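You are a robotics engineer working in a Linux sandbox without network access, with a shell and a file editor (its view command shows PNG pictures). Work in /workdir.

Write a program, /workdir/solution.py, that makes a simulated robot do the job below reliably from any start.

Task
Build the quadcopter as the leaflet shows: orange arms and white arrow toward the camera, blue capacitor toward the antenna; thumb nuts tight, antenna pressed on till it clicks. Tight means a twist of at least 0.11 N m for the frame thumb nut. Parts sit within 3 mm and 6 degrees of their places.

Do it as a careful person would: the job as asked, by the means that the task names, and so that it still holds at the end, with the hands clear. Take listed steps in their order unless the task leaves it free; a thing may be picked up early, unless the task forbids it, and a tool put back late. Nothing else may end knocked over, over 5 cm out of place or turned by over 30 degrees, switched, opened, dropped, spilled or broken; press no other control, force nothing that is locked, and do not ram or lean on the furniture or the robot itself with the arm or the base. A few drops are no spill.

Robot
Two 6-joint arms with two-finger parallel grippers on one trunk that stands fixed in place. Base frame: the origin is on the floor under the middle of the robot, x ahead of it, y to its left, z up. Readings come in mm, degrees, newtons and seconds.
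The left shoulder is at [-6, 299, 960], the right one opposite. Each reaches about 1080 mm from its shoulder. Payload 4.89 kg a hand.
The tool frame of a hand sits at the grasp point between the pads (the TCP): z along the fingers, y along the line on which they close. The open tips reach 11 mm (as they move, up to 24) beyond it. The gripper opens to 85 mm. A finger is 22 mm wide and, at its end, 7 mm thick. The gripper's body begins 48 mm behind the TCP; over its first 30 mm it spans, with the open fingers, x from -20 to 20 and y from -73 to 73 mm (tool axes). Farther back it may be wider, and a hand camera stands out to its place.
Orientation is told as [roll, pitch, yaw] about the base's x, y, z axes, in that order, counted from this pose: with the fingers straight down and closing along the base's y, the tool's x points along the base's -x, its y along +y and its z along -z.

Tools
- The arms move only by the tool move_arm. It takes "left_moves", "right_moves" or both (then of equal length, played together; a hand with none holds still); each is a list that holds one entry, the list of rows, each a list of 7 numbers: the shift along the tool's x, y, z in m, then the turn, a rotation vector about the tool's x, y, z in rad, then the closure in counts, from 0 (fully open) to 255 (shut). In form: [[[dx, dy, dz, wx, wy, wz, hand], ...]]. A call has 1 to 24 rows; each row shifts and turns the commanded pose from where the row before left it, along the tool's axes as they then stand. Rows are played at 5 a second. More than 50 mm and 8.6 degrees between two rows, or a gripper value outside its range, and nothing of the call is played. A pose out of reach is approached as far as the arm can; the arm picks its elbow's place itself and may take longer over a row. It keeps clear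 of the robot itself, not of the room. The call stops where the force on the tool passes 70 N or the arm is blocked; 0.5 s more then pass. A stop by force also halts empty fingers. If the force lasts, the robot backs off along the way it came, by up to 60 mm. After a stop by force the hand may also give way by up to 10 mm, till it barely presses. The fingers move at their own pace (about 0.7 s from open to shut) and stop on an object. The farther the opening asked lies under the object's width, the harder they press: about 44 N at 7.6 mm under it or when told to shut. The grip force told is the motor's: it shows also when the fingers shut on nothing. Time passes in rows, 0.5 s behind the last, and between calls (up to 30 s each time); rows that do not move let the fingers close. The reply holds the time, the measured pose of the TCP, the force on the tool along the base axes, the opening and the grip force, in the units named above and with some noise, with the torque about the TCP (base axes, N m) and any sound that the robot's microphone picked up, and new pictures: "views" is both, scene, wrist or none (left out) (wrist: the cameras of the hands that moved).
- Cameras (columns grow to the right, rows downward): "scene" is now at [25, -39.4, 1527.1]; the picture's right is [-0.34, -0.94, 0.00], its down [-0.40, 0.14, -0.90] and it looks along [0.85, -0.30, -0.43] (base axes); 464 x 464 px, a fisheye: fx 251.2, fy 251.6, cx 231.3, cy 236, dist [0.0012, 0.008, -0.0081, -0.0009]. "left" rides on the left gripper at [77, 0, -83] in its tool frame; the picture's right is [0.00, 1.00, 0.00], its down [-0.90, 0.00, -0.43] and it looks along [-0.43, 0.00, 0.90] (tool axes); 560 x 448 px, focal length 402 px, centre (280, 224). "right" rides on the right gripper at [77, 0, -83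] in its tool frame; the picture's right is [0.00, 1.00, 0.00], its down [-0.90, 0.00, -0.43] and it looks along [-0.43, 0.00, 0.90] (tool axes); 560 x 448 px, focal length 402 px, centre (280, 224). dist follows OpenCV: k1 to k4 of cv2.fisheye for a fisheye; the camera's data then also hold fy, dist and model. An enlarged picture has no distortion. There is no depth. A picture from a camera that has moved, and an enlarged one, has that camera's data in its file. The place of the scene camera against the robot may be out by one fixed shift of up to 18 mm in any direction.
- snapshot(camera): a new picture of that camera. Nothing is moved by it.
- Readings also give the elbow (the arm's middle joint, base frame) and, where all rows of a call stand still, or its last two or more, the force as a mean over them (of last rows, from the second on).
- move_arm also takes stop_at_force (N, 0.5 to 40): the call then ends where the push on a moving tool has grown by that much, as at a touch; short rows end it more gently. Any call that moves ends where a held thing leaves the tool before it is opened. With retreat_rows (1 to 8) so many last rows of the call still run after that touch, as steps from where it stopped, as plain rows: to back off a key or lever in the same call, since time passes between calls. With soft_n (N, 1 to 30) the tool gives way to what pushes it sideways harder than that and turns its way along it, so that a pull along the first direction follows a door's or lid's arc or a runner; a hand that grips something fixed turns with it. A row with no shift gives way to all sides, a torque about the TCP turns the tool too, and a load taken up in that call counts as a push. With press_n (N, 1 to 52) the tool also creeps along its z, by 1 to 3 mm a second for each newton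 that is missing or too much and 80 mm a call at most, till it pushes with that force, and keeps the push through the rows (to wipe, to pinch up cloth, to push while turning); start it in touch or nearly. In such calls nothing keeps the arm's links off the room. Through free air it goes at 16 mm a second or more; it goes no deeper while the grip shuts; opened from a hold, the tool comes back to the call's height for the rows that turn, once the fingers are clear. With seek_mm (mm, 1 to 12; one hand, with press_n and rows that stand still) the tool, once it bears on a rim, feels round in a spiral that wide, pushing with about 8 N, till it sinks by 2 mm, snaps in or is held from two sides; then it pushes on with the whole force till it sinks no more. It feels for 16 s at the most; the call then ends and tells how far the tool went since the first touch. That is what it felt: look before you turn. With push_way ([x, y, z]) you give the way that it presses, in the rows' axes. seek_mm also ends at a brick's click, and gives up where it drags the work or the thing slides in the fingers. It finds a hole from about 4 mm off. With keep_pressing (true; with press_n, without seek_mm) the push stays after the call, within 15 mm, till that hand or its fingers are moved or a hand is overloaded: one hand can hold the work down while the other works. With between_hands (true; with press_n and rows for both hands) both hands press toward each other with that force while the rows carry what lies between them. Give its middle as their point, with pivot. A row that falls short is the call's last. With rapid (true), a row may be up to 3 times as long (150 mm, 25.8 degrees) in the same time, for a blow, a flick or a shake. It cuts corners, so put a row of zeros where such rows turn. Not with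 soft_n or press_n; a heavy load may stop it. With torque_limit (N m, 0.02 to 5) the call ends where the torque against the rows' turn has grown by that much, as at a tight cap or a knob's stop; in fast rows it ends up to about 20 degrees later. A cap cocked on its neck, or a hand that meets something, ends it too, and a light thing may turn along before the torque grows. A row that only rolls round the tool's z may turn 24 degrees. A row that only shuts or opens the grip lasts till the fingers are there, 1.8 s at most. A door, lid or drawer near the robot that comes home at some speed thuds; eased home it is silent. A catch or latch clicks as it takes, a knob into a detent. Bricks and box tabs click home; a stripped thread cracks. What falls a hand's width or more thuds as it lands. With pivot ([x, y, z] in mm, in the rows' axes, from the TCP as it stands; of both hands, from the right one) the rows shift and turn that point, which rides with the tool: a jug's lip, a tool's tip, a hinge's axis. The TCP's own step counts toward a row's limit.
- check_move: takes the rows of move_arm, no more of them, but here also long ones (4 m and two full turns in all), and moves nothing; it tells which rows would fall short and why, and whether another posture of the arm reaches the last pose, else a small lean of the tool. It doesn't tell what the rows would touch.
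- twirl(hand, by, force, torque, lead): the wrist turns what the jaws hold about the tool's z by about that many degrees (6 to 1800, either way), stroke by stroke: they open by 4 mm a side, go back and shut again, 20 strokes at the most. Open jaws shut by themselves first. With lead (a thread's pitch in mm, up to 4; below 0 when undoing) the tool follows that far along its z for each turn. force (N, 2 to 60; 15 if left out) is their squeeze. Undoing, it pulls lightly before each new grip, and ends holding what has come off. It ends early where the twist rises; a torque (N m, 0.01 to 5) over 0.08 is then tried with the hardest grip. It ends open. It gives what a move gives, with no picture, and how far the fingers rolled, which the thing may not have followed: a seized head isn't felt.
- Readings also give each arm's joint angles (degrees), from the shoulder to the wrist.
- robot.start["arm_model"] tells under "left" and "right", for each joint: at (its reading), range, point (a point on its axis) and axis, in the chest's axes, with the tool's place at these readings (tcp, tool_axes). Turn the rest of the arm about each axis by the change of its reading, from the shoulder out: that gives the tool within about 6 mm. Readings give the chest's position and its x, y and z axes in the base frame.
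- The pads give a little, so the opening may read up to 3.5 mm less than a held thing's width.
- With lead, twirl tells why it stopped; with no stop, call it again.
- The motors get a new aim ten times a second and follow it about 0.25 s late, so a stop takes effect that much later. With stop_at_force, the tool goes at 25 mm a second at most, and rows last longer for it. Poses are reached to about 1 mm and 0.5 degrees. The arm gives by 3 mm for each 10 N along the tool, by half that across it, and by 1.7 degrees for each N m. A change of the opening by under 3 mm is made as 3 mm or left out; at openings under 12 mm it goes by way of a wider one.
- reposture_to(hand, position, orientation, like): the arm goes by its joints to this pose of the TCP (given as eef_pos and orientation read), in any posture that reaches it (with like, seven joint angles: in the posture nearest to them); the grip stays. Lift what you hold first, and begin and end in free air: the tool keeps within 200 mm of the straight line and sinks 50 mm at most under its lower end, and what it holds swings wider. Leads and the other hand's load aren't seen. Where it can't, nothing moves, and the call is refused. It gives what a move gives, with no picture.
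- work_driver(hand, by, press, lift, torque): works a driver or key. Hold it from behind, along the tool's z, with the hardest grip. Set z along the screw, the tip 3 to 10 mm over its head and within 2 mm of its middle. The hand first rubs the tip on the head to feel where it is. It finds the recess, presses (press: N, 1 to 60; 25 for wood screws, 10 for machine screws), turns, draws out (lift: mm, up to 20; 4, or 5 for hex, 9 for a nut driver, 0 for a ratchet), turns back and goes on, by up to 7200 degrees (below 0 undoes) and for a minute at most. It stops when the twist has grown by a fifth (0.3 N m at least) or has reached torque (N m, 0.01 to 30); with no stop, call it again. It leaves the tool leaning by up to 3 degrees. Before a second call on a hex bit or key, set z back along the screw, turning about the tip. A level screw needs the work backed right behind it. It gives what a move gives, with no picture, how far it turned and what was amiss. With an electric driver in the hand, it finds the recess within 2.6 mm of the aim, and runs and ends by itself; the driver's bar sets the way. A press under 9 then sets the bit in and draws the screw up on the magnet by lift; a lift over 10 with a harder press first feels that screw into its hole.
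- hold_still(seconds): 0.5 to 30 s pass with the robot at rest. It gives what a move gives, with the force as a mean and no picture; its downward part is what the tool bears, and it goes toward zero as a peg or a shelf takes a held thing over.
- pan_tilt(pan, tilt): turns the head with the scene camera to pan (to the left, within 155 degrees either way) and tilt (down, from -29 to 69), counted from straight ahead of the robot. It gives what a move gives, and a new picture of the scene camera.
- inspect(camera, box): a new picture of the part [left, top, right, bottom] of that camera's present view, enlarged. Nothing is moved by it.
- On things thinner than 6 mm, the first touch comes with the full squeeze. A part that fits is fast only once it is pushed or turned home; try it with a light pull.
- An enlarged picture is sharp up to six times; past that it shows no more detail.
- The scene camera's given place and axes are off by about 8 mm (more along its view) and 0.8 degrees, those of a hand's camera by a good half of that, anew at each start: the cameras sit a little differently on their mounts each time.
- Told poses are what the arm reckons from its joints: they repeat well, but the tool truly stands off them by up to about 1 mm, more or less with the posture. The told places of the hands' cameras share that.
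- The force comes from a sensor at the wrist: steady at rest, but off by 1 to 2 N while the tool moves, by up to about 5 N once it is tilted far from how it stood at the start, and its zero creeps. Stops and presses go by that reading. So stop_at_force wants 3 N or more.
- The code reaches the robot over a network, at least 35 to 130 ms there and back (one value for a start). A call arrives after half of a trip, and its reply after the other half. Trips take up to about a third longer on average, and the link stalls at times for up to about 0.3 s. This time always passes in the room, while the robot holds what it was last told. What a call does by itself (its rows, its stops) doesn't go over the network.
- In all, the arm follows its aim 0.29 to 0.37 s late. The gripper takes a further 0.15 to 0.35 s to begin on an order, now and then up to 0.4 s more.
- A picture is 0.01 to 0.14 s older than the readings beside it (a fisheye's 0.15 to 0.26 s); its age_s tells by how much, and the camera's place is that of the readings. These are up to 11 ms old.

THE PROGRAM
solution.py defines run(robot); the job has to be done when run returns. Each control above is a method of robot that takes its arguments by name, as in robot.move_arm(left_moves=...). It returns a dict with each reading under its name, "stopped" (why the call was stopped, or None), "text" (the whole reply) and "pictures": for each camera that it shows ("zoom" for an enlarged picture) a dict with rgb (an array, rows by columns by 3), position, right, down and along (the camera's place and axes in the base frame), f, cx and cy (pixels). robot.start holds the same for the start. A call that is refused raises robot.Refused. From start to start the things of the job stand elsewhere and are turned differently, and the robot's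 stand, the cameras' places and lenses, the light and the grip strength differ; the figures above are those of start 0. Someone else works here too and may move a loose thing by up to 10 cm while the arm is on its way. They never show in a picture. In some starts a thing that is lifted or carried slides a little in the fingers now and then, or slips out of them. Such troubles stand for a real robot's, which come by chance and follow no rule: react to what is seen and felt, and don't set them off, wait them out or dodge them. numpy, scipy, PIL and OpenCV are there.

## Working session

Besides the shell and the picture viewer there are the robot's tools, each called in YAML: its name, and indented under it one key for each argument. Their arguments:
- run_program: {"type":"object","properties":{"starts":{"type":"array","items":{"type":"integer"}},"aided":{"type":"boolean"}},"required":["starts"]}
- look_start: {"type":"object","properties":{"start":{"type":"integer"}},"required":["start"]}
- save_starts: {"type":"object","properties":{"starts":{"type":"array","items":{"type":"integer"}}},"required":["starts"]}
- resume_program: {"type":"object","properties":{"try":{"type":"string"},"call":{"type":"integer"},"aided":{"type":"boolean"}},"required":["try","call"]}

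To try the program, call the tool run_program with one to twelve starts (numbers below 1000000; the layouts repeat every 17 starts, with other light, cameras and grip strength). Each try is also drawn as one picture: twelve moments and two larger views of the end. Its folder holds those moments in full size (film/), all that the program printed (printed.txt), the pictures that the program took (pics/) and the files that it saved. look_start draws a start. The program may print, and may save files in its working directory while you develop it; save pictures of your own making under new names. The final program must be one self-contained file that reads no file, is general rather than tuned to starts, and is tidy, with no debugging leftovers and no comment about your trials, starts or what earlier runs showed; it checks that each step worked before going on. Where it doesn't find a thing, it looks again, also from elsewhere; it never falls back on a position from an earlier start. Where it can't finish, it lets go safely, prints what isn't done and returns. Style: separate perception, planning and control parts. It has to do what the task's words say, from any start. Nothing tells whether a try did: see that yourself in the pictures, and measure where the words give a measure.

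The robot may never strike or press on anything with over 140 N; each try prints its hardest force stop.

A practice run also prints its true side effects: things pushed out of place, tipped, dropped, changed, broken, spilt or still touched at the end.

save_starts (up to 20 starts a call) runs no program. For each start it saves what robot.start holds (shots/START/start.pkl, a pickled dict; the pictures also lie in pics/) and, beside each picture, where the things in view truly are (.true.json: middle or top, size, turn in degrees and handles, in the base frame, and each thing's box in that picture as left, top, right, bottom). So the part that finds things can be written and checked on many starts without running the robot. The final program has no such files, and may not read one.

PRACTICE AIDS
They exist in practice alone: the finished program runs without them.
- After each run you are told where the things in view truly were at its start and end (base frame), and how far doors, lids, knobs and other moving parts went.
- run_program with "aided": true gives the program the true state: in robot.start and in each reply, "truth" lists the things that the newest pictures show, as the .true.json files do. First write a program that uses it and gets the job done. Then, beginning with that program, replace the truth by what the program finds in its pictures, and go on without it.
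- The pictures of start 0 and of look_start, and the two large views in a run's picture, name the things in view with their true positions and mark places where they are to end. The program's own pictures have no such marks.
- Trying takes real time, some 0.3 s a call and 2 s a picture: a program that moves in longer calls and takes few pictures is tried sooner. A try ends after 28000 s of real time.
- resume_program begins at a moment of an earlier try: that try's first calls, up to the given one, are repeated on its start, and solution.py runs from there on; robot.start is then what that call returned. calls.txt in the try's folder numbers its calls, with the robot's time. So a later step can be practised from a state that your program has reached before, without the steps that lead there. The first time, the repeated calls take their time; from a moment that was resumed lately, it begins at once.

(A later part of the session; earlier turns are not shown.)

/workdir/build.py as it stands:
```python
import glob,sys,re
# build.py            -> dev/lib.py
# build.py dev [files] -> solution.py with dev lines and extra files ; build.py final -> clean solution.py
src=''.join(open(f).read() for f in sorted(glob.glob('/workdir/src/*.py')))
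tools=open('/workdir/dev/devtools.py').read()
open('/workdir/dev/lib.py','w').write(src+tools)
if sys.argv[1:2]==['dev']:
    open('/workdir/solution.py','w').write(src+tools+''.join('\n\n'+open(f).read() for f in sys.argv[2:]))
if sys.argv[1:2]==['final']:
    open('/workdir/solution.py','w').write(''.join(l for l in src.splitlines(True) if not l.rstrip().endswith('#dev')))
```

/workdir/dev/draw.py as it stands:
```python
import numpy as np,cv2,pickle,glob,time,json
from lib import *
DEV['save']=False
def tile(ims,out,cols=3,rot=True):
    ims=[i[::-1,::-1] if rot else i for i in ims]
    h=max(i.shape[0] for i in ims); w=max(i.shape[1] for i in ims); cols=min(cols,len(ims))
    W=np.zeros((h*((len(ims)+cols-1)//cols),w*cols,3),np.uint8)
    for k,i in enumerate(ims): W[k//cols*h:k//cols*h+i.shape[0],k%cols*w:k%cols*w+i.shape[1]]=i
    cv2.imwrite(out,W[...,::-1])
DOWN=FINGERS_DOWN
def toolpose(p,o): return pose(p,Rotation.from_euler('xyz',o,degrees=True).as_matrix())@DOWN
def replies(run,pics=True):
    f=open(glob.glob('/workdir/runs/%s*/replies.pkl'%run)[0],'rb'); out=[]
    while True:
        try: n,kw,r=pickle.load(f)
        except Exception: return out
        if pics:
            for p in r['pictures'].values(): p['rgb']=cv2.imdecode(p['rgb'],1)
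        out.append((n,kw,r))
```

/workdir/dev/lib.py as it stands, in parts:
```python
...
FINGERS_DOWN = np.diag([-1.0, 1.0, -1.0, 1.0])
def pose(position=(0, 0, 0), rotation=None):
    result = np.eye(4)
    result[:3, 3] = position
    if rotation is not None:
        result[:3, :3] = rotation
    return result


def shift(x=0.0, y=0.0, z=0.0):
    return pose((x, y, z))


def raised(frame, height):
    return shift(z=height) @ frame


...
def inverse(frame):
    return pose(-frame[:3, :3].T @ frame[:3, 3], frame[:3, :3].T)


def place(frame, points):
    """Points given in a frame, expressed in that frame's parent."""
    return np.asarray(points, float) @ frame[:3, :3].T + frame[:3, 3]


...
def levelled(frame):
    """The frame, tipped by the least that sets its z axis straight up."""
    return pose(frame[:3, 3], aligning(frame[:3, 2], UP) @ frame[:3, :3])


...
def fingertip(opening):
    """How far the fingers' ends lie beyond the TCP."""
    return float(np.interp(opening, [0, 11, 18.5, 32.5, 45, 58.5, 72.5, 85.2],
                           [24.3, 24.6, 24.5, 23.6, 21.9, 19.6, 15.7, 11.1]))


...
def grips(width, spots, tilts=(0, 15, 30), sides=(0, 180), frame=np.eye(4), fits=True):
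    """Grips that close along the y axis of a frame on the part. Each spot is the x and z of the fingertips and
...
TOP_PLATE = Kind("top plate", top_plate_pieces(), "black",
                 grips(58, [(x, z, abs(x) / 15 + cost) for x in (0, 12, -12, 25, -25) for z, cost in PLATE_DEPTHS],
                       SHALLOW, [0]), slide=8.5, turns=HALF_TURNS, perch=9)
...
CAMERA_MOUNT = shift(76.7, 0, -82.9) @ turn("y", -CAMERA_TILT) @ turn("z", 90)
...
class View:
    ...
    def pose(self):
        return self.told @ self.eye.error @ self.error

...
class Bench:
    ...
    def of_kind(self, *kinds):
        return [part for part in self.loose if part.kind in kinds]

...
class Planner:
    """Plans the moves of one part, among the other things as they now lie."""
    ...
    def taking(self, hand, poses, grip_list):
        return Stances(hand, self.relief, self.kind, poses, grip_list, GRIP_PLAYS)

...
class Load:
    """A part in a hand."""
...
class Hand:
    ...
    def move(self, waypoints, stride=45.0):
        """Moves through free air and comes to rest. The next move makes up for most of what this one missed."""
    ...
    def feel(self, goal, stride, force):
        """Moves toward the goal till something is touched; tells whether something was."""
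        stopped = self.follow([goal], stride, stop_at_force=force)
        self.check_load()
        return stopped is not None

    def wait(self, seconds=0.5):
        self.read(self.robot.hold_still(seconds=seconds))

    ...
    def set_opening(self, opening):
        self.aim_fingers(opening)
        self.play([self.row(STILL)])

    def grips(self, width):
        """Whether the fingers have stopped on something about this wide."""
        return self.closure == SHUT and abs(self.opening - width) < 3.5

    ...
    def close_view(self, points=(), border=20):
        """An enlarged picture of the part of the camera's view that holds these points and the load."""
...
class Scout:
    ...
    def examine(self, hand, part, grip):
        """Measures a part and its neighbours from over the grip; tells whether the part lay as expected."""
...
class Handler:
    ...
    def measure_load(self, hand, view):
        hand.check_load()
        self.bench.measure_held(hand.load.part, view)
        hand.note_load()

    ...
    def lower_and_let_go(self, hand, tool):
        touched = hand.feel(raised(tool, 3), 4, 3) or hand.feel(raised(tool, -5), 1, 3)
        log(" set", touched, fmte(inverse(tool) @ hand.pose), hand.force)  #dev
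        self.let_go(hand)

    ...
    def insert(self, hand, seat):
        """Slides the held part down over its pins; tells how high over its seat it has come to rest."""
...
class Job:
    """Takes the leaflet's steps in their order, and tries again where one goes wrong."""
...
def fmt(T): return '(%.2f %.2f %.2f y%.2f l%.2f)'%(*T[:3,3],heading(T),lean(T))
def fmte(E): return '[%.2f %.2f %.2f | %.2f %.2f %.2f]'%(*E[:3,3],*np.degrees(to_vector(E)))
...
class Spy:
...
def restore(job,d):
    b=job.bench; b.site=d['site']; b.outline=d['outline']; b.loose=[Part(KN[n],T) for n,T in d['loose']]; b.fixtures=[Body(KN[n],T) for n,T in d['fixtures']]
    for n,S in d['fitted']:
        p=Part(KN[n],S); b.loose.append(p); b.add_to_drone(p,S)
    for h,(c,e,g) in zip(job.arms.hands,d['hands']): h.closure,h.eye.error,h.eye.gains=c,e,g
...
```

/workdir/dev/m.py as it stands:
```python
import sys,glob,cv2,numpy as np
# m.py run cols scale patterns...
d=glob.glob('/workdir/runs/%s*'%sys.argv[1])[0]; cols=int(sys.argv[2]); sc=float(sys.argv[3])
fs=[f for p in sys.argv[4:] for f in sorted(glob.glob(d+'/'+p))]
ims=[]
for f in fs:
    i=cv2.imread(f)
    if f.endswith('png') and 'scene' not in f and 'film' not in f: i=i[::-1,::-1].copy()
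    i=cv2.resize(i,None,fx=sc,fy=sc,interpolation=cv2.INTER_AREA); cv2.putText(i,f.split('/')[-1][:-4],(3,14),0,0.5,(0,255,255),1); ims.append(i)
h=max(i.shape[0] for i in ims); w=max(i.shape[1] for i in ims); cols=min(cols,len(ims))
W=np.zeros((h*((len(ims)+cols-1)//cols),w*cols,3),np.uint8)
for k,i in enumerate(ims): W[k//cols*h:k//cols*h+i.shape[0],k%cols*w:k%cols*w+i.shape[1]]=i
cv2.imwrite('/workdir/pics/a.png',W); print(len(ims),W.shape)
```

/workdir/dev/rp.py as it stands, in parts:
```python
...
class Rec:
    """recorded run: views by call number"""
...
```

run_program:
  starts: [2,3,4,5]

```text
start 2: the program ran to its end; ended at 824 s after 457 calls; force stops 0; side effects: none; picture: runs/019_start2/film.png
truly, at the start (base frame, mm): bottom plate middle [849.0, -203.0, 767.0], turned 154.0 degrees; orange motor arm middle [706.0, 13.0, 764.0], turned -116.0 degrees; standoff middle [735.0, -466.0, 758.0], turned 10.0 degrees; orange motor arm middle [843.0, 47.0, 769.0], turned -90.0 degrees; teal motor arm middle [793.0, 47.0, 769.0], turned -90.0 degrees; teal motor arm middle [893.0, 47.0, 769.0], turned -90.0 degrees; standoff middle [823.0, -541.0, 758.0], turned -134.0 degrees; clamp plate middle [906.0, -504.0, 763.0], turned 156.0 degrees; speed controller board middle [835.0, -436.0, 749.0], turned -90.0 degrees; flight controller board middle [893.0, -443.0, 748.0], turned -90.0 degrees; nose camera middle [725.0, 170.0, 757.0], turned -91.0 degrees; top plate middle [816.0, -638.0, 755.0], turned 0.0 degrees; frame thumb nut middle [723.0, -411.0, 750.0], turned 87.0 degrees; frame thumb nut middle [729.0, -500.0, 750.0], turned -176.0 degrees; arm tray middle [811.0, 85.0, 747.0], turned -90.0 degrees
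truly, at the end (base frame, mm): bottom plate middle [791.0, -249.0, 767.0], turned 90.0 degrees; orange motor arm middle [847.0, -174.0, 765.0], turned 45.0 degrees; orange motor arm middle [735.0, -174.0, 765.0], turned 135.0 degrees; teal motor arm middle [846.0, -308.0, 765.0], turned -45.0 degrees; teal motor arm middle [734.0, -307.0, 765.0], turned -135.0 degrees; clamp plate middle [791.0, -241.0, 768.0], turned -90.0 degrees; flight controller board middle [791.0, -241.0, 773.0], turned 90.0 degrees; nose camera middle [791.0, -175.0, 764.0], turned 90.0 degrees; top plate middle [817.0, -600.0, 751.0], turned 0.0 degrees; frame thumb nut middle [723.0, -411.0, 750.0], turned 87.0 degrees; frame thumb nut middle [729.0, -500.0, 750.0], turned -176.0 degrees; frame thumb nut middle [723.0, -625.0, 750.0], turned 31.0 degrees; plate tray middle [811.0, -535.0, 748.0], turned -90.0 degrees
Trying again: the fingers did not close on the top plate.
Trying again: there is no way to grip the top plate.
Trying again: there is no way to grip the top plate.
Trying again: there is no way to grip the top plate.
Trying again: there is no way to grip the top plate.
Trying again: there is no way to grip the top plate.
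Trying again: there is no way to grip the top plate.
Trying again: there is no way to grip the top plate.
Stopped: dev limit. Not fitted: top plate, thumb nut, thumb nut, thumb nut, thumb nut, antenna

start 3: the program ran to its end; ended at 661 s after 326 calls; force stops 0; side effects: none; picture: runs/019_start3/film.png
truly, at the start (base frame, mm): bottom plate middle [849.0, -214.0, 767.0], turned 77.0 degrees; orange motor arm middle [728.0, 80.0, 767.0], turned -70.0 degrees; standoff middle [690.0, -354.0, 754.0], turned 36.0 degrees; orange motor arm middle [849.0, 93.0, 769.0], turned -93.0 degrees; standoff middle [946.0, -450.0, 754.0], turned -45.0 degrees; teal motor arm middle [799.0, 96.0, 769.0], turned -93.0 degrees; standoff middle [691.0, -477.0, 754.0], turned 179.0 degrees; teal motor arm middle [899.0, 91.0, 769.0], turned -93.0 degrees; standoff middle [983.0, -511.0, 754.0], turned 40.0 degrees; clamp plate middle [824.0, -437.0, 764.0], turned -90.0 degrees; speed controller board middle [835.0, -387.0, 749.0], turned -90.0 degrees; flight controller board middle [893.0, -393.0, 748.0], turned -90.0 degrees; nose camera middle [746.0, 195.0, 757.0], turned -27.0 degrees; top plate middle [816.0, -588.0, 755.0], turned 0.0 degrees; frame thumb nut middle [741.0, -375.0, 750.0], turned -90.0 degrees; frame thumb nut middle [780.0, -437.0, 750.0], turned -110.0 degrees
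truly, at the end (base frame, mm): bottom plate middle [791.0, -207.0, 767.0], turned 91.0 degrees; orange motor arm middle [735.0, -132.0, 765.0], turned 135.0 degrees; standoff middle [690.0, -354.0, 754.0], turned 36.0 degrees; orange motor arm middle [846.0, -131.0, 765.0], turned 46.0 degrees; teal motor arm middle [848.0, -266.0, 765.0], turned -44.0 degrees; standoff middle [691.0, -477.0, 754.0], turned 179.0 degrees; teal motor arm middle [737.0, -267.0, 765.0], turned -134.0 degrees; clamp plate middle [823.0, -437.0, 763.0], turned -79.0 degrees; speed controller board middle [839.0, -385.0, 749.0], turned -86.0 degrees; flight controller board middle [893.0, -393.0, 748.0], turned -90.0 degrees; nose camera middle [746.0, 195.0, 757.0], turned -27.0 degrees; top plate middle [816.0, -588.0, 755.0], turned 0.0 degrees; frame thumb nut middle [741.0, -375.0, 750.0], turned -90.0 degrees; frame thumb nut middle [740.0, -440.0, 750.0], turned -4.0 degrees; frame thumb nut middle [747.0, -529.0, 750.0], turned 8.0 degrees; frame thumb nut middle [712.0, -570.0, 750.0], turned -120.0 degrees
Trying again: the teal motor arm has not gone home.
Trying again: the fingers did not close on the clamp plate.
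Trying again: the fingers did not close on the clamp plate.
Trying again: there is no way to grip the clamp plate.
Trying again: the fingers did not close on the clamp plate.
Trying again: there is no way to grip the clamp plate.
Trying again: there is no way to grip the clamp plate.
Trying again: there is no way to grip the clamp plate.
Stopped: dev limit. Not fitted: clamp plate, speed controller, flight controller, nose camera, standoff, standoff, standoff, standoff, top plate, thumb nut, thumb nut, thumb nut, thumb nut, antenna

start 4: the program ran to its end; ended at 462 s after 233 calls; force stops 0; side effects: none; picture: runs/019_start4/film.png
truly, at the start (base frame, mm): bottom plate middle [853.0, -244.0, 767.0], turned 109.0 degrees; orange motor arm middle [743.0, -3.0, 769.0], turned -90.0 degrees; standoff middle [758.0, -485.0, 758.0], turned -61.0 degrees; orange motor arm middle [843.0, -3.0, 769.0], turned -90.0 degrees; standoff middle [996.0, -564.0, 754.0], turned -51.0 degrees; teal motor arm middle [793.0, -3.0, 769.0], turned -90.0 degrees; standoff middle [728.0, -655.0, 758.0], turned 111.0 degrees; teal motor arm middle [893.0, -3.0, 769.0], turned -90.0 degrees; standoff middle [692.0, -534.0, 754.0], turned -69.0 degrees; clamp plate middle [838.0, -718.0, 767.0], turned 43.0 degrees; speed controller board middle [838.0, -490.0, 749.0], turned -89.0 degrees; flight controller board middle [896.0, -495.0, 748.0], turned -89.0 degrees; nose camera middle [991.0, 106.0, 753.0], turned -109.0 degrees; top plate middle [822.0, -691.0, 755.0], turned 1.0 degrees; frame thumb nut middle [719.0, -474.0, 750.0], turned 112.0 degrees; frame thumb nut middle [745.0, -526.0, 750.0], turned -89.0 degrees
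truly, at the end (base frame, mm): bottom plate middle [790.0, -308.0, 767.0], turned 89.0 degrees; orange motor arm middle [734.0, -234.0, 765.0], turned 135.0 degrees; standoff middle [758.0, -485.0, 758.0], turned -61.0 degrees; orange motor arm middle [847.0, -234.0, 765.0], turned 45.0 degrees; teal motor arm middle [845.0, -368.0, 765.0], turned -46.0 degrees; standoff middle [728.0, -655.0, 758.0], turned 111.0 degrees; teal motor arm middle [733.0, -367.0, 765.0], turned -136.0 degrees; standoff middle [692.0, -534.0, 754.0], turned -69.0 degrees; clamp plate middle [838.0, -718.0, 767.0], turned 43.0 degrees; speed controller board middle [838.0, -490.0, 749.0], turned -89.0 degrees; flight controller board middle [896.0, -495.0, 748.0], turned -89.0 degrees; nose camera middle [991.0, 106.0, 753.0], turned -109.0 degrees; top plate middle [822.0, -691.0, 755.0], turned 1.0 degrees; frame thumb nut middle [719.0, -474.0, 750.0], turned 112.0 degrees; frame thumb nut middle [745.0, -526.0, 750.0], turned -89.0 degrees; frame thumb nut middle [687.0, -676.0, 746.0], turned -26.0 degrees
Trying again: there is no way to grip the clamp plate.
Trying again: there is no way to grip the clamp plate.
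Trying again: there is no way to grip the clamp plate.
Trying again: there is no way to grip the clamp plate.
Trying again: there is no way to grip the clamp plate.
Trying again: there is no way to grip the clamp plate.
Trying again: there is no way to grip the clamp plate.
Trying again: there is no way to grip the clamp plate.
Stopped: dev limit. Not fitted: clamp plate, speed controller, flight controller, nose camera, standoff, standoff, standoff, standoff, top plate, thumb nut, thumb nut, thumb nut, thumb nut, antenna

start 5: the program ran to its end; ended at 549 s after 270 calls; force stops 0; side effects: none; picture: runs/019_start5/film.png
truly, at the start (base frame, mm): bottom plate middle [818.0, -276.0, 767.0], turned -36.0 degrees; orange motor arm middle [723.0, -49.0, 766.0], turned -55.0 degrees; standoff middle [912.0, -439.0, 754.0], turned 101.0 degrees; orange motor arm middle [846.0, -7.0, 769.0], turned -86.0 degrees; standoff middle [835.0, -568.0, 758.0], turned -41.0 degrees; teal motor arm middle [796.0, -10.0, 769.0], turned -86.0 degrees; standoff middle [818.0, -600.0, 758.0], turned -125.0 degrees; teal motor arm middle [896.0, -3.0, 769.0], turned -86.0 degrees; standoff middle [707.0, -652.0, 758.0], turned 37.0 degrees; clamp plate middle [895.0, -591.0, 764.0], turned -87.0 degrees; speed controller board middle [835.0, -487.0, 749.0], turned -90.0 degrees; flight controller board middle [893.0, -493.0, 748.0], turned -90.0 degrees; nose camera middle [734.0, 112.0, 757.0], turned 26.0 degrees; top plate middle [816.0, -688.0, 755.0], turned 0.0 degrees; frame thumb nut middle [741.0, -475.0, 750.0], turned -90.0 degrees; frame thumb nut middle [689.0, -610.0, 746.0], turned 27.0 degrees
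truly, at the end (base frame, mm): bottom plate middle [790.0, -282.0, 767.0], turned -90.0 degrees; orange motor arm middle [734.0, -356.0, 765.0], turned -135.0 degrees; standoff middle [912.0, -439.0, 754.0], turned 101.0 degrees; orange motor arm middle [846.0, -357.0, 765.0], turned -45.0 degrees; standoff middle [835.0, -568.0, 758.0], turned -41.0 degrees; teal motor arm middle [735.0, -222.0, 765.0], turned 135.0 degrees; standoff middle [818.0, -600.0, 758.0], turned -125.0 degrees; teal motor arm middle [846.0, -222.0, 765.0], turned 45.0 degrees; clamp plate middle [895.0, -591.0, 764.0], turned -89.0 degrees; speed controller board middle [835.0, -487.0, 749.0], turned -90.0 degrees; flight controller board middle [893.0, -493.0, 748.0], turned -90.0 degrees; nose camera middle [734.0, 112.0, 757.0], turned 26.0 degrees; top plate middle [816.0, -688.0, 755.0], turned 0.0 degrees; frame thumb nut middle [741.0, -475.0, 750.0], turned -90.0 degrees; frame thumb nut middle [689.0, -610.0, 746.0], turned 27.0 degrees; frame thumb nut middle [744.0, -522.0, 750.0], turned -30.0 degrees
Trying again: there is no way to grip the clamp plate.
Trying again: there is no way to grip the clamp plate.
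Trying again: there is no way to grip the clamp plate.
Trying again: there is no way to grip the clamp plate.
Trying again: there is no way to grip the clamp plate.
Trying again: there is no way to grip the clamp plate.
Trying again: there is no way to grip the clamp plate.
Trying again: the fingers did not close on the clamp plate.
Stopped: dev limit. Not fitted: clamp plate, speed controller, flight controller, nose camera, standoff, standoff, standoff, standoff, top plate, thumb nut, thumb nut, thumb nut, thumb nut, antenna
```

```bash
cd /workdir; grep -v "   new \|     measure\|calibrate" runs/019_start2/log.txt | cut -c1-190 | sed -n 1,75p
```

```text
#24    leaflet (1005.17 -135.99 740.00 y-7.00 l0.00) 412.55
#24    tray (818.00 88.00 740.00 y0.00 l0.00) (814.78 86.49 740.28 y-0.06 l0.11) 0.64
#24    tray (806.00 -534.00 740.00 y0.00 l0.00) (805.59 -531.99 739.98 y-0.15 l0.09) 0.55
#57    leaflet (1004.05 -139.01 740.00 y-6.00 l0.00) 412.69
#57    tray (812.00 86.00 740.00 y0.00 l0.00) (809.80 85.08 740.02 y0.09 l0.13) 0.84
#57    tray (810.00 -536.00 740.00 y0.00 l0.00) (810.31 -534.97 739.98 y-0.04 l0.09) 0.91
#57 plan bottom plate right False 0.61 (841.93 -199.63 740.16 y154.06 l0.03) (790.00 -240.00 740.00 y90.00 l0.00) grip [0.00 0.00 -23.69 | 0.00 0.00 0.00] 5.00
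#64 examined bottom plate (842.20 -199.76 740.67 y153.99 l0.15) 0.83 967.80
#66  down False [0.52 0.45 0.95 | 0.03 -0.15 -0.41] [ 0.1  0.3 -0.7]
#67  shut 58.00 [0.57 0.32 0.55 | 0.13 -0.15 -0.41] [-0.2  0.  -0.3]
#69  held [-0.26 -0.10 0.34 | -0.01 -0.06 -0.11] 0.92 321.79
#71  held [-0.05 0.18 0.12 | -0.03 0.10 -0.05] 0.93 324.26
#74  set True [0.38 0.11 -0.05 | 0.03 0.20 0.25] [ 0.6  0.1 -0.3]
#76 === step 1 orange motor arm
#76 plan orange motor arm right True 1.84 (726.43 58.01 751.34 y-115.67 l0.22) (769.04 -208.33 750.92 y134.75 l0.20) grip [-48.00 0.00 -25.38 | 0.00 0.00 0.00] 5.00
#83 examined orange motor arm (727.16 57.48 749.77 y-116.17 l0.67) 0.64 459.63
#83 plan orange motor arm right True 1.89 (842.86 96.88 752.29 y-90.06 l1.45) (769.04 -208.33 750.92 y134.75 l0.20) grip [-54.36 0.00 -22.30 | 0.00 15.00 0.00] 5.00
#89 examined orange motor arm (842.88 96.80 755.35 y-90.03 l0.18) 0.82 652.87
#91  down False [0.35 0.15 -0.02 | 0.08 0.22 0.07] [-0.1 -0.6 -0.6]
#92  shut 12.40 [0.32 0.15 0.08 | 0.08 0.22 0.07] [-0.2 -0.8 -0.5]
#94  held [0.04 -0.22 -0.13 | 0.05 -0.30 -0.06] 0.97 220.77
#97  drone (789.62 -240.68 739.89 y89.76 l0.04) 0.83 377.79
#97  held [-0.08 0.21 0.05 | -0.11 0.07 0.09] 0.79 181.55
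#101  hover drone [-0.03 -0.06 -0.06 | -0.00 0.02 -0.00] 0.95 329.34 part [0.17 -0.09 -0.23 | -0.03 -0.26 0.09] 0.88 124.21
#103    lined up 1 [0.13 0.21]
#106  insert orange motor arm 0 True at 0.74 [-0.55 -0.45 0.58 | 0.02 -0.27 0.17] [ 0.1 -0.8  0.1]
#109  drone (789.64 -240.86 739.99 y89.52 l0.05) 0.90 343.86
#109  seated orange motor arm [-0.23 -0.10 -0.35 | 0.26 -0.16 0.20] 0.85 189.80
#109 === step 2 orange motor arm
#109 plan orange motor arm right False 5.45 (727.16 57.48 749.77 y-116.17 l0.67) (698.42 -71.00 741.92 y-30.00 l5.40) grip [-105.00 0.00 -34.89 | 0.00 0.00 -90.00] 5.00
#116 examined orange motor arm (727.60 57.46 749.85 y-116.38 l0.67) 0.74 618.92
#118  down False [-0.29 0.04 0.15 | 0.03 0.01 0.12] [-0.7  0.3 -0.6]
#119  shut 28.10 [-0.38 0.08 0.15 | 0.03 0.01 -0.38] [-0.4  0.2 -0.5]
#121  held [1.65 0.08 -1.84 | 0.85 -1.02 0.68] 0.97 234.40
#123  held [-0.02 0.28 -0.09 | 0.09 -0.27 0.11] 0.96 219.77
#126  set True [-0.64 0.62 -1.48 | -0.28 0.09 -0.15] [-0.2 -0.1 -0.2]
#128 plan orange motor arm right True 0.07 (697.77 -70.23 743.83 y-29.85 l5.12) (810.91 -209.03 750.96 y44.52 l0.05) grip [-48.00 0.00 -21.58 | 0.00 0.00 0.00] 5.00
#134 examined orange motor arm (697.17 -71.13 742.47 y-29.23 l5.02) 0.82 648.66
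#136  down False [0.76 -0.08 0.42 | 0.22 0.12 0.17] [-0.2  0.2 -0.3]
#137  shut 12.80 [0.70 -0.17 0.32 | -0.28 0.22 0.17] [-0.2  0.1 -0.8]
#139  held [-0.10 -0.33 0.30 | -0.07 0.51 0.02] 0.94 191.04
#141  drone (790.06 -241.10 739.95 y89.58 l0.03) 0.99 256.87
#141  held [0.10 -0.06 0.19 | 0.02 0.08 0.16] 0.98 186.09
#145  hover drone [0.35 -0.33 0.01 | -0.00 -0.00 0.39] 0.90 210.77 part [0.07 0.04 -0.20 | 0.02 -0.24 -0.06] 0.91 117.84
#146    lined up 0 [-0.3   0.09]
#149  insert orange motor arm 0 True at 0.44 [-0.27 -0.15 0.81 | 0.07 0.40 -0.21] [-0.2  0.3  0.1]
#152  drone (790.31 -240.79 740.02 y89.81 l0.01) 0.85 221.73
#152  seated orange motor arm [-0.11 -0.29 -0.21 | -0.16 -0.01 0.29] 0.84 163.84
#152 === step 3 teal motor arm
#152 plan teal motor arm right True 0.31 (792.84 97.18 755.26 y-89.87 l0.15) (811.20 -272.86 751.01 y-45.19 l0.01) grip [-48.00 0.00 -21.58 | 0.00 0.00 0.00] 5.00
#158 examined teal motor arm (792.80 97.01 755.64 y-90.01 l0.30) 0.80 615.87
#160  down False [0.55 0.30 0.71 | 0.02 0.30 -0.11] [-0.3  0.  -0.3]
#161  shut 12.40 [0.55 0.30 0.71 | 0.02 0.30 -0.11] [-0.2  0.2 -0.4]
#163  held [-0.34 -0.02 0.14 | -0.06 0.35 -0.17] 0.92 190.11
#165  drone (790.20 -241.02 740.05 y89.59 l0.01) 0.84 240.31
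#165  held [0.08 -0.19 0.09 | -0.02 0.11 0.07] 0.95 192.33
#169  hover drone [-0.09 0.15 0.05 | 0.00 0.00 0.14] 0.85 273.10 part [-0.00 0.02 -0.21 | -0.01 -0.19 0.04] 0.88 119.62
#171    lined up 1 [ 0.08 -0.41]
#174  insert teal motor arm 0 True at 0.45 [-0.22 -0.63 0.67 | -0.08 0.28 0.43] [-0.8  0.5  0. ]
#177  drone (789.93 -241.42 740.11 y89.47 l0.01) 0.85 307.10
#177  seated teal motor arm [-0.07 0.17 -0.34 | -0.38 -0.32 0.15] 0.83 166.11
#177 === step 4 teal motor arm
#177 plan teal motor arm right True 3.45 (892.37 96.91 755.88 y-89.67 l0.46) (768.63 -273.22 751.12 y-135.53 l0.01) grip [-60.29 0.00 -21.29 | 0.00 30.00 0.00] 5.00
#183 examined teal motor arm (892.68 96.70 754.85 y-90.05 l0.01) 0.86 692.56
#185  down False [0.31 -0.35 0.06 | 0.02 -0.21 0.31] [ 0.1 -0.5 -0.5]
#186  shut 12.80 [0.39 -0.35 0.11 | 0.02 -0.21 0.31] [ 0.  -0.4 -0.5]
#188  held [0.67 -0.41 -0.49 | 0.02 -0.08 -0.10] 0.96 236.86
#190  drone (789.61 -241.15 740.09 y89.48 l0.03) 0.81 440.61
#190  held [0.01 0.14 -0.01 | -0.06 0.02 0.18] 0.93 211.05
#194  hover drone [-0.28 -0.29 0.03 | -0.00 0.01 0.07] 0.86 369.81 part [0.07 -0.06 -0.03 | -0.03 -0.06 0.06] 0.93 143.53
#196    lined up 1 [-0.07 -0.28]
#199  insert teal motor arm 0 True at 0.72 [-0.42 -0.69 0.51 | -0.03 -0.24 0.25] [-0.3 -1.7 -1.3]
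#202  drone (789.86 -241.01 740.03 y89.61 l0.01) 0.80 379.91
#202  seated teal motor arm [-0.24 -0.11 0.08 | 0.44 0.67 -0.04] 0.82 195.12
#202 === step 5 clamp plate
```

```bash
cd /workdir && awk '/=== step 13/{f=1} f' runs/019_start2/log.txt | cut -c1-200 | head -30; echo; awk '/=== step 5/{f=1} f' runs/019_start3/log.txt | grep -v "     measure" | cut -c1-200 | head -40
```

```text
#412 === step 13 top plate
#412 plan top plate right True 0.62 (815.42 -637.03 754.64 y-0.55 l0.73) (790.80 -241.01 786.81 y89.69 l0.02) grip [0.00 0.00 -16.69 | 0.00 0.00 0.00] 5.00
#418      measure top plate free (815.56 -638.01 753.54 y-0.08 l0.37) 0.75 rest (815.83 -637.90 744.27 y0.74 l0.03) 0.18 284.04
#418 examined top plate (815.56 -638.01 753.54 y-0.08 l0.37) 0.75 1292.60
#418 plan top plate right True 0.77 (815.56 -638.01 753.54 y-0.08 l0.37) (790.80 -241.01 786.81 y89.69 l0.02) grip [0.00 0.00 -18.69 | 0.00 0.00 0.00] 5.00
#424      measure top plate free (815.64 -637.89 753.52 y-0.08 l0.36) 0.74 rest (815.99 -637.78 744.20 y0.81 l0.01) 0.15 243.76
#424      measure top plate free (815.64 -637.89 753.52 y-0.08 l0.36) 0.74 rest (815.99 -637.78 744.20 y0.81 l0.01) 0.15 243.76
#424 examined top plate (815.64 -637.89 753.52 y-0.08 l0.36) 0.74 1277.60
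#426  down False [0.04 -0.28 -0.20 | -0.08 0.13 -0.08] [ 0.2  0.  -0.3]
#427  shut 0.00 [-0.74 0.06 -6.90 | 0.12 -0.47 -0.08] [-0.4  0.5 13.2]
#428 TROUBLE the fingers did not close on the top plate
#432    doubtful top plate (815.64 -637.89 753.52 y-0.08 l0.36) 1.00 0.32 0.41
#432      measure top plate free (816.53 -600.30 749.86 y-0.02 l11.31) 0.63 rest (816.00 -599.22 743.75 y0.34 l0.05) 0.42 348.00
#432    new top plate (816.12 -600.98 752.80 y0.00 l0.00) (816.53 -600.30 749.86 y-0.02 l11.31) 0.63 483.00
#432 TROUBLE there is no way to grip the top plate
#436      measure top plate free (816.58 -600.38 750.02 y-0.02 l11.39) 0.62 rest (815.99 -599.35 743.76 y0.38 l0.05) 0.42 345.00
#436    new top plate (816.20 -601.03 752.80 y0.00 l0.00) (816.58 -600.38 750.02 y-0.02 l11.39) 0.62 474.00
#436 TROUBLE there is no way to grip the top plate
#440      measure top plate free (816.58 -600.37 750.15 y0.02 l11.20) 0.63 rest (816.18 -599.17 743.79 y0.30 l0.05) 0.40 333.00
#440    new top plate (816.03 -601.34 752.80 y0.00 l0.00) (816.58 -600.37 750.15 y0.02 l11.20) 0.63 480.00
#440 TROUBLE there is no way to grip the top plate
#444      measure top plate free (816.56 -600.49 749.98 y-0.00 l11.26) 0.63 rest (816.12 -599.31 743.78 y0.29 l0.05) 0.39 321.00
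#444    new top plate (815.96 -601.02 752.80 y0.00 l0.00) (816.56 -600.49 749.98 y-0.00 l11.26) 0.63 477.00
#444 TROUBLE there is no way to grip the top plate
#448      measure top plate free (816.44 -600.24 749.91 y-0.07 l11.35) 0.63 rest (815.90 -599.12 743.75 y0.25 l0.05) 0.43 351.00
#448    new top plate (815.87 -600.86 752.80 y0.00 l0.00) (816.44 -600.24 749.91 y-0.07 l11.35) 0.63 477.00
#448 TROUBLE there is no way to grip the top plate
#452      measure top plate free (816.50 -600.39 750.05 y0.07 l11.25) 0.65 rest (816.24 -599.21 743.83 y0.28 l0.05) 0.39 321.00
#452    new top plate (815.78 -601.49 752.80 y0.00 l0.00) (816.50 -600.39 750.05 y0.07 l11.25) 0.65 495.00
#452 TROUBLE there is no way to grip the top plate

#228 === step 5 clamp plate
#228 plan thumb nut right False 2.42 (778.62 -437.89 744.27 y-119.40 l0.00) (740.00 -440.00 744.02 y-15.00 l0.00) grip [-5.10 0.00 -31.23 | 0.00 12.00 0.00] 5.00
#234 examined thumb nut (778.58 -437.86 743.94 y-121.95 l0.01) 0.92 135.73
#236  down False [0.01 -0.51 -0.40 | -0.03 0.10 0.15] [0.2 0.  0.3]
#237  shut 18.00 [0.01 -0.51 -0.40 | -0.03 0.10 0.15] [0.2 0.1 0.2]
#239  held [-0.73 0.48 -0.03 | 0.11 0.01 -0.02] 0.89 59.69
#241  held [-0.04 -0.40 0.08 | -0.05 -0.01 -0.04] 0.91 49.96
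#244  set True [-0.32 0.28 1.05 | -0.14 0.10 -0.01] [ 0.3 -0.2  0.7]
#246 plan clamp plate right True 5.39 (824.46 -436.80 751.90 y89.47 l11.58) (790.39 -199.85 755.98 y90.77 l0.01) grip [6.58 0.00 -21.23 | 0.00 10.00 0.00] 5.00
#249    doubtful speed controller (833.83 -395.54 744.00 y-90.14 l0.00) 1.00 0.36 0.12
#249    new standoff (818.26 -390.51 749.50 y0.00 l90.00) (818.26 -390.55 749.50 y179.60 l90.00) 1.00 25.24
#252 examined clamp plate (824.55 -436.60 752.26 y89.45 l10.66) 0.84 757.78
#254  down False [-0.17 -0.12 -1.06 | 0.04 0.15 -0.14] [0.  0.1 0. ]
#255  shut 33.20 [0.48 -1.20 -4.99 | 0.33 0.26 -0.06] [-1.7 -0.1  9.5]
#256 TROUBLE the fingers did not close on the clamp plate
#260 plan clamp plate right True 4.51 (824.55 -436.60 752.26 y89.45 l10.66) (790.39 -199.85 755.98 y90.77 l0.01) grip [6.58 0.00 -21.23 | 0.00 10.00 0.00] 5.00
#263    doubtful speed controller (833.79 -395.70 743.96 y-90.05 l0.01) 1.00 0.36 0.12
#263    doubtful standoff (822.69 -390.27 749.51 y15.38 l90.00) 1.00 0.37 0.08
#263    new standoff (819.54 -391.65 749.50 y-175.50 l90.00) (820.59 -390.36 749.50 y179.16 l90.00) 1.00 17.04
#266 examined clamp plate (824.61 -436.38 752.62 y91.75 l10.58) 0.83 737.60
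#268  down False [0.10 0.16 -0.38 | -0.28 -0.08 0.18] [ 0.2  0.1 -0.3]
#269  shut 32.80 [0.64 -0.89 -4.73 | 0.11 0.13 0.24] [-2.3 -0.4  8.6]
#270 TROUBLE the fingers did not close on the clamp plate
#274 plan clamp plate right True 4.12 (824.61 -436.38 752.62 y91.75 l10.58) (790.39 -199.85 755.98 y90.77 l0.01) grip [10.00 0.00 -20.49 | 0.00 0.00 0.00] 5.00
#277    doubtful speed controller (834.93 -395.27 744.20 y-89.34 l0.01) 1.00 0.31 0.13
#277    doubtful standoff (824.35 -390.24 749.50 y179.16 l90.00) 1.00 0.17 0.11
#280 examined clamp plate (823.31 -434.99 751.35 y100.63 l11.48) 0.79 746.06
#280 plan clamp plate right True 6.11 (823.31 -434.99 751.35 y100.63 l11.48) (790.39 -199.85 755.98 y90.77 l0.01) grip [0.00 0.00 -20.49 | 0.00 0.00 0.00] 2.50
#283    doubtful speed controller (836.65 -394.30 743.97 y-87.52 l0.03) 1.00 0.32 0.14
#283    doubtful standoff (824.35 -390.24 749.50 y179.16 l90.00) 1.00 0.20 0.11
#286 examined clamp plate (823.25 -434.96 751.14 y100.63 l11.46) 0.82 739.09
#286 TROUBLE there is no way to grip the clamp plate
#290    new clamp plate (823.50 -436.09 752.80 y99.00 l0.00) (823.62 -435.68 751.57 y100.52 l11.46) 0.76 387.00
#290 plan clamp plate right True 5.88 (823.62 -435.68 751.57 y100.52 l11.46) (790.39 -199.85 755.98 y90.77 l0.01) grip [0.00 0.00 -20.49 | 0.00 0.00 0.00] 2.50
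#293    doubtful speed controller (836.56 -394.38 743.80 y-87.58 l0.03) 1.00 0.32 0.14
#293    doubtful standoff (826.61 -390.17 749.50 y179.16 l90.00) 1.00 0.21 0.12
#296 examined clamp plate (823.25 -435.57 751.96 y100.54 l11.57) 0.82 744.26
#299  down False [-0.38 -0.05 0.11 | 0.00 0.23 0.10] [ 0.  -0.1  0.1]
#300  shut 0.00 [0.32 -1.81 -3.86 | -0.00 0.01 0.04] [-1.  -0.7  7.7]
#301 TROUBLE the fingers did not close on the clamp plate
```

```bash
cd /workdir && python3 - <<'E'
import sys; sys.path.insert(0,'dev')
from rp import *
for s in (2,3,4,5):
    r=Rec('019_start%d'%s,0); st=r.R[0][2]; d=pickle.load(open(r.dir+'/state_survey.pkl','rb'))
    for side,h_ in zip(('left','right'),d['hands']):
        p=st['pictures'][side]; h=r.H[side]
        print(s,side,'gap',np.round(p['position']-(h.pose@CAMERA_MOUNT)[:3,3],2),'mount',fmte(h_[1]))
E
grep -h " set \| insert " runs/019_start[2345]/log.txt | cut -c1-130 | awk '{printf "%s\n",$0}' | head -60; python3 dev/m.py 019_start2 3 0.8 'o0424*' 'pics/432_right.png' 'o0069*' 'o0094*' 'o02[01]*held*'
```

```text
2 left gap [-0.8 -0.2  0.4] mount [0.26 -1.13 2.43 | 0.56 -0.26 -0.36]
2 right gap [-0.6  0.4 -0.2] mount [-1.72 4.00 9.34 | 0.00 -0.10 -0.16]
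3 left gap [-0.6 -0.7  0.6] mount [-0.92 -0.97 2.01 | -0.06 -0.26 -0.30]
3 right gap [-0.8  -0.09 -0.1 ] mount [-3.23 -1.44 -0.79 | 0.07 -0.14 0.13]
4 left gap [-0.1  0.7  0.4] mount [0.01 0.20 8.20 | 0.22 0.14 -0.34]
4 right gap [ 0.5  0.  -0.1] mount [3.24 0.25 -2.88 | 0.65 0.21 -0.15]
5 left gap [ 0.06 -0.19  0.17] mount [2.46 2.39 13.95 | 0.20 0.47 -0.17]
5 right gap [-0.36 -0.58  0.33] mount [-2.10 -2.05 -2.51 | -0.09 -0.15 -0.10]
#74  set True [0.38 0.11 -0.05 | 0.03 0.20 0.25] [ 0.6  0.1 -0.3]
#106  insert orange motor arm 0 True at 0.74 [-0.55 -0.45 0.58 | 0.02 -0.27 0.17] [ 0.1 -0.8  0.1]
#126  set True [-0.64 0.62 -1.48 | -0.28 0.09 -0.15] [-0.2 -0.1 -0.2]
#149  insert orange motor arm 0 True at 0.44 [-0.27 -0.15 0.81 | 0.07 0.40 -0.21] [-0.2  0.3  0.1]
#174  insert teal motor arm 0 True at 0.45 [-0.22 -0.63 0.67 | -0.08 0.28 0.43] [-0.8  0.5  0. ]
#199  insert teal motor arm 0 True at 0.72 [-0.42 -0.69 0.51 | -0.03 -0.24 0.25] [-0.3 -1.7 -1.3]
#223  insert clamp plate 0 True at 0.49 [-0.48 0.50 0.53 | -0.16 0.14 -0.29] [-0.5 -0.1 -0.4]
#254  insert speed controller 0 True at 0.22 [-0.17 -0.00 0.22 | -0.01 0.16 0.14] [-0.6  0.4 -0.2]
#280  insert flight controller 0 True at 0.72 [0.05 -0.30 0.72 | 0.01 0.09 0.04] [-0.3  0.2  0.9]
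#305  insert nose camera 0 True at -0.01 [-0.02 -0.17 0.06 | -0.13 0.16 0.07] [-0.6  0.6  0.2]
#331  insert standoff 0 True at 0.49 [-0.02 -0.22 0.48 | 0.04 -0.06 -0.02] [-0.3  0.5  0.2]
#358  insert standoff 0 True at 0.07 [0.30 0.00 0.14 | -0.19 0.01 -0.06] [-0.6  0.7  0.6]
#383  insert standoff 0 True at -0.08 [0.55 -0.19 -0.08 | 0.12 -0.08 0.02] [-0.1  0.2 -0.2]
#409  insert standoff 0 True at -0.05 [-0.31 -0.42 -0.07 | -0.32 0.09 0.08] [-0.3  0.   0.8]
#74  set True [0.13 -0.51 -0.41 | 0.11 0.08 -0.17] [0.2 0.1 0.2]
#103  insert orange motor arm 0 True at 1.19 [0.92 -0.53 1.23 | -0.33 -0.09 -0.35] [0.  0.7 0. ]
#123  set True [-0.06 -0.00 -1.58 | -0.32 0.14 0.26] [-0.4 -0.7  1.1]
#147  insert orange motor arm 0 True at 0.53 [0.38 0.28 0.93 | -0.17 0.44 0.08] [ 0.2 -0.3  0.4]
#171  insert teal motor arm 0 True at 0.12 [0.23 -0.27 0.27 | -0.10 0.13 -0.09] [ 0.3 -0.3  0.9]
#196  insert teal motor arm 0 True at -1.59 [-0.67 -0.62 -0.61 | -0.02 0.66 0.06] [0.3 0.4 0.5]
#225  insert teal motor arm 0 True at 0.39 [-0.44 0.39 0.54 | 0.38 0.22 0.08] [ 0.5 -0.5  0.6]
#244  set True [-0.32 0.28 1.05 | -0.14 0.10 -0.01] [ 0.3 -0.2  0.7]
#74  set True [0.19 -0.75 -0.55 | 0.15 0.24 0.24] [0.5 0.2 1.3]
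#99  insert orange motor arm 0 True at 0.43 [-0.26 -0.33 0.69 | -0.30 0.28 0.26] [-0.2  0.2  0.8]
#124  insert orange motor arm 0 True at 0.23 [0.03 -0.29 0.58 | 0.09 0.37 -0.08] [0.1 0.2 1.3]
#150  insert teal motor arm 0 True at -0.38 [-0.17 -0.05 -0.07 | -0.16 0.36 -0.44] [0.1 0.  0.5]
#177  insert teal motor arm 0 True at 0.30 [0.22 -0.45 0.67 | -0.13 0.32 0.01] [ 1.  -0.2  0.7]
#74  set True [0.18 0.20 -0.32 | 0.10 -0.01 -0.01] [-0.8 -0.1  0.8]
#98  insert orange motor arm 0 True at 0.44 [-0.27 -0.41 0.89 | 0.18 0.47 -0.12] [-0.2  0.5  0.4]
#123  insert orange motor arm 0 True at -0.23 [-0.07 -0.31 -0.17 | 0.10 0.02 -0.05] [0.1 0.2 0.4]
#149  insert teal motor arm 0 True at 0.49 [-0.57 -0.36 0.48 | -0.09 -0.01 -0.19] [ 0.3 -0.4  0.4]
#175  set True [0.39 -0.24 -0.16 | -0.13 -0.07 0.10] [0.1 1.5 0.8]
#198  insert teal motor arm 0 True at 0.27 [-0.15 -0.16 0.55 | -0.12 0.34 -0.18] [ 0.1 -0.1  0.7]
6 (716, 1344, 3)
```

View /workdir/pics/a.png

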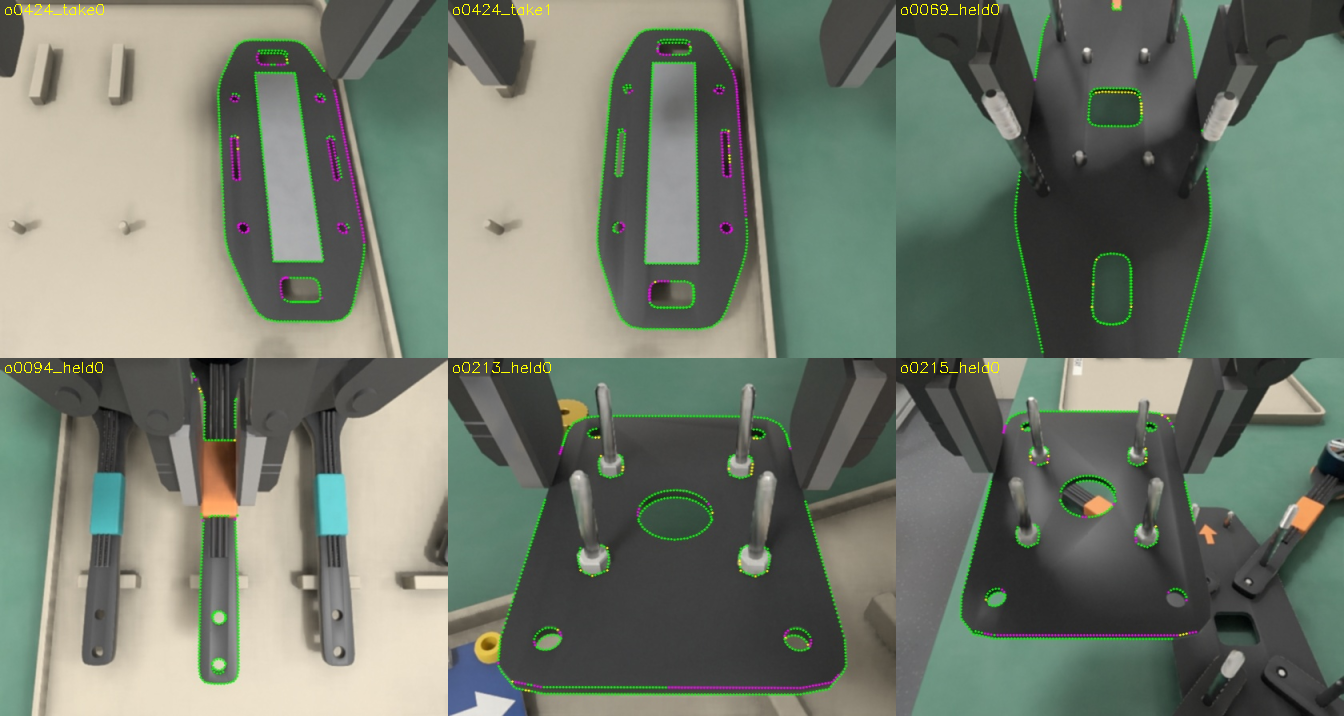

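```bash
cd /workdir && cat > dev/x7.py <<'E'
def begin(robot,run,tag):
    robot=Spy(robot); first=_pickle.load(open('/workdir/runs/%s/replies.pkl'%run,'rb'))[2]
    robot.start={**{k:first[k] for k in('arm_model','chest position','chest axes')},**robot.start}
    if 'left_eef_pos' not in robot.start: robot.start.update(robot.hold_still(seconds=0.5))
    job=Job(robot); restore(job,_pickle.load(open('/workdir/runs/%s/state_%s.pkl'%(run,tag),'rb'))); return job
def run(robot):
    job=begin(robot,'019_start2','survey'); b=job.bench; h=job.arms.right; p=b.of_kind(TOP_PLATE)[0]
    g=TOP_PLATE.grips[0]; st=Planner(b,p).taking(h,p.pose,[TOP_PLATE.grips[7]]); p.pose=st.poses[0,0]
    job.scout.examine(h,p,g); print('plate',fmt(p.pose))
    def tipz(): return h.pose[2,3]-fingertip(h.opening)
    L=levelled(p.pose)
    def tool(d,x=0,y=0,w=58): return L@shift(x,y,d)@FINGERS_DOWN@shift(z=-fingertip(w))
    # touch the pad on top of a rib, closed; then the rim with the fingers at 63
    for w,T in ((20,tool(3.75,30,0,20)),(66,tool(-2.5,0,0,66)),(58,tool(-9,0,80*np.sign(L[1,1]),58))):
        h.move([raised(T,45)]); h.set_opening(w); h.move([raised(T,6)],10); t=h.feel(raised(T,-6),0.5,3); h.wait()
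        print('touch',w,h.opening,t,'tip',round(tipz(),2),h.force); h.move([raised(T,45)])
    for d,soft in ((-2.5,1),(-2.5,0),(-1.8,1),(-1.8,0),(-1,1),(0,1),(-1,0)):
        job.scout.examine(h,p,g); L=levelled(p.pose); T=tool(d)
        h.set_opening(64); h.feel(T,5,4); h.wait(); a=(round(tipz(),2),h.opening); h.close_view(place(T,[(0,-45,15),(0,45,15)]))
        if soft: h.set_opening(55.5); a+=(h.opening,h.force.tolist())
        h.set_opening(0); print('grip',d,soft,fmt(p.pose),a,h.opening,round(tipz(),2),h.force)
        if not h.grips(58): h.set_opening(64); h.move([raised(T,45)]); break
        h.load=Load(p,g,inverse(h.pose)@p.pose); b.loose.remove(p); b.held.append(p); h.move([raised(h.aim,20)],15)
        before=h.load.in_hand; job.handler.measure_load(h,h.close_view()); print('   in hand',fmte(h.load.in_hand@inverse(before)),fmte(inverse(FINGERS_DOWN)@inverse(h.load.in_hand)))
        job.handler.lower_and_let_go(h,T)
E
python3 build.py dev dev/x7.py; sed -n 55,60p runs/019_start2/calls.txt | cut -c1-150
```

```text
55 112.8 s inspect
56 116.0 s move_arm
57 116.0 s inspect
58 150.1 s move_arm
59 155.6 s move_arm
60 156.4 s move_arm
```

resume_program:
  try: "019_start2"
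  call: 57

```text
start 2: the program ran to its end; ended at 280 s after 109 calls; force stops 0; side effects: none; picture: runs/020_start2/film.png
truly, at the start (base frame, mm): bottom plate middle [849.0, -203.0, 767.0], turned 154.0 degrees; orange motor arm middle [706.0, 13.0, 764.0], turned -116.0 degrees; standoff middle [735.0, -466.0, 758.0], turned 10.0 degrees; orange motor arm middle [843.0, 47.0, 769.0], turned -90.0 degrees; teal motor arm middle [793.0, 47.0, 769.0], turned -90.0 degrees; teal motor arm middle [893.0, 47.0, 769.0], turned -90.0 degrees; standoff middle [823.0, -541.0, 758.0], turned -134.0 degrees; clamp plate middle [906.0, -504.0, 763.0], turned 156.0 degrees; speed controller board middle [835.0, -436.0, 749.0], turned -90.0 degrees; flight controller board middle [893.0, -443.0, 748.0], turned -90.0 degrees; nose camera middle [725.0, 170.0, 757.0], turned -91.0 degrees; top plate middle [816.0, -638.0, 755.0], turned 0.0 degrees; frame thumb nut middle [723.0, -411.0, 750.0], turned 87.0 degrees; frame thumb nut middle [729.0, -500.0, 750.0], turned -176.0 degrees; arm tray middle [811.0, 85.0, 747.0], turned -90.0 degrees
truly, at the end (base frame, mm): bottom plate middle [849.0, -203.0, 767.0], turned 154.0 degrees; orange motor arm middle [706.0, 13.0, 764.0], turned -116.0 degrees; orange motor arm middle [843.0, 47.0, 769.0], turned -90.0 degrees; standoff middle [903.0, -641.0, 758.0], turned -47.0 degrees; teal motor arm middle [793.0, 47.0, 769.0], turned -90.0 degrees; teal motor arm middle [893.0, 47.0, 769.0], turned -90.0 degrees; standoff middle [823.0, -541.0, 758.0], turned -134.0 degrees; clamp plate middle [906.0, -504.0, 763.0], turned 156.0 degrees; speed controller board middle [835.0, -437.0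, 749.0], turned -90.0 degrees; nose camera middle [725.0, 170.0, 757.0], turned -91.0 degrees; top plate middle [817.0, -613.0, 753.0], turned 1.0 degrees; plate tray middle [811.0, -535.0, 748.0], turned -90.0 degrees
plate (815.35 -637.89 753.39 y-0.04 l0.22)
touch 20 20.0 True tip 755.13 [-0.6 -0.1 -0.1]
touch 66 66.4 True tip 749.83 [-0.7  0.6  0.1]
touch 58 58.4 True tip 743.62 [-0.1  0.6  0.6]
grip -2.5 1 (815.33 -637.87 753.43 y-0.05 l0.37) (np.float64(752.77), 64.3, 58.0, [-0.1, 0.1, -0.1]) 58.0 751.48 [-0.4  0.4  0.1]
   in hand [-0.24 -0.19 -0.29 | 1.12 -0.05 0.06] [0.46 -0.12 -17.45 | -0.88 0.01 -0.01]
grip -2.5 0 (815.25 -637.43 753.72 y0.25 l0.28) (np.float64(753.5), 64.0) 58.0 752.38 [-0.8 -0.1 -0.1]
   in hand [-0.44 -0.60 0.30 | 0.29 -0.12 -0.01] [0.88 0.12 -18.65 | -0.02 -0.30 0.05]
grip -1.8 1 (815.63 -637.38 753.36 y0.26 l0.28) (np.float64(753.02), 64.0, 58.0, [-0.1, 0.4, -0.3]) 58.0 751.75 [ 0.1  0.5 -0.2]
   in hand [-0.37 -0.29 -0.36 | 0.68 0.10 -0.03] [0.49 -0.03 -17.72 | -0.32 -0.30 -0.00]
grip -1.8 0 (815.76 -637.75 753.14 y0.31 l0.31) (np.float64(753.72), 64.0) 58.0 752.31 [-0.7  0.3 -0.1]
   in hand [-0.11 -0.06 -0.59 | 0.96 0.01 0.01] [0.47 -0.12 -18.27 | -0.55 -0.03 -0.00]
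grip -1 1 (815.92 -637.96 753.29 y0.28 l0.26) (np.float64(754.09), 64.0, 56.0, [0.0, 0.4, -0.9]) 0.0 756.6 [-0.6  0.2  0.8]
```

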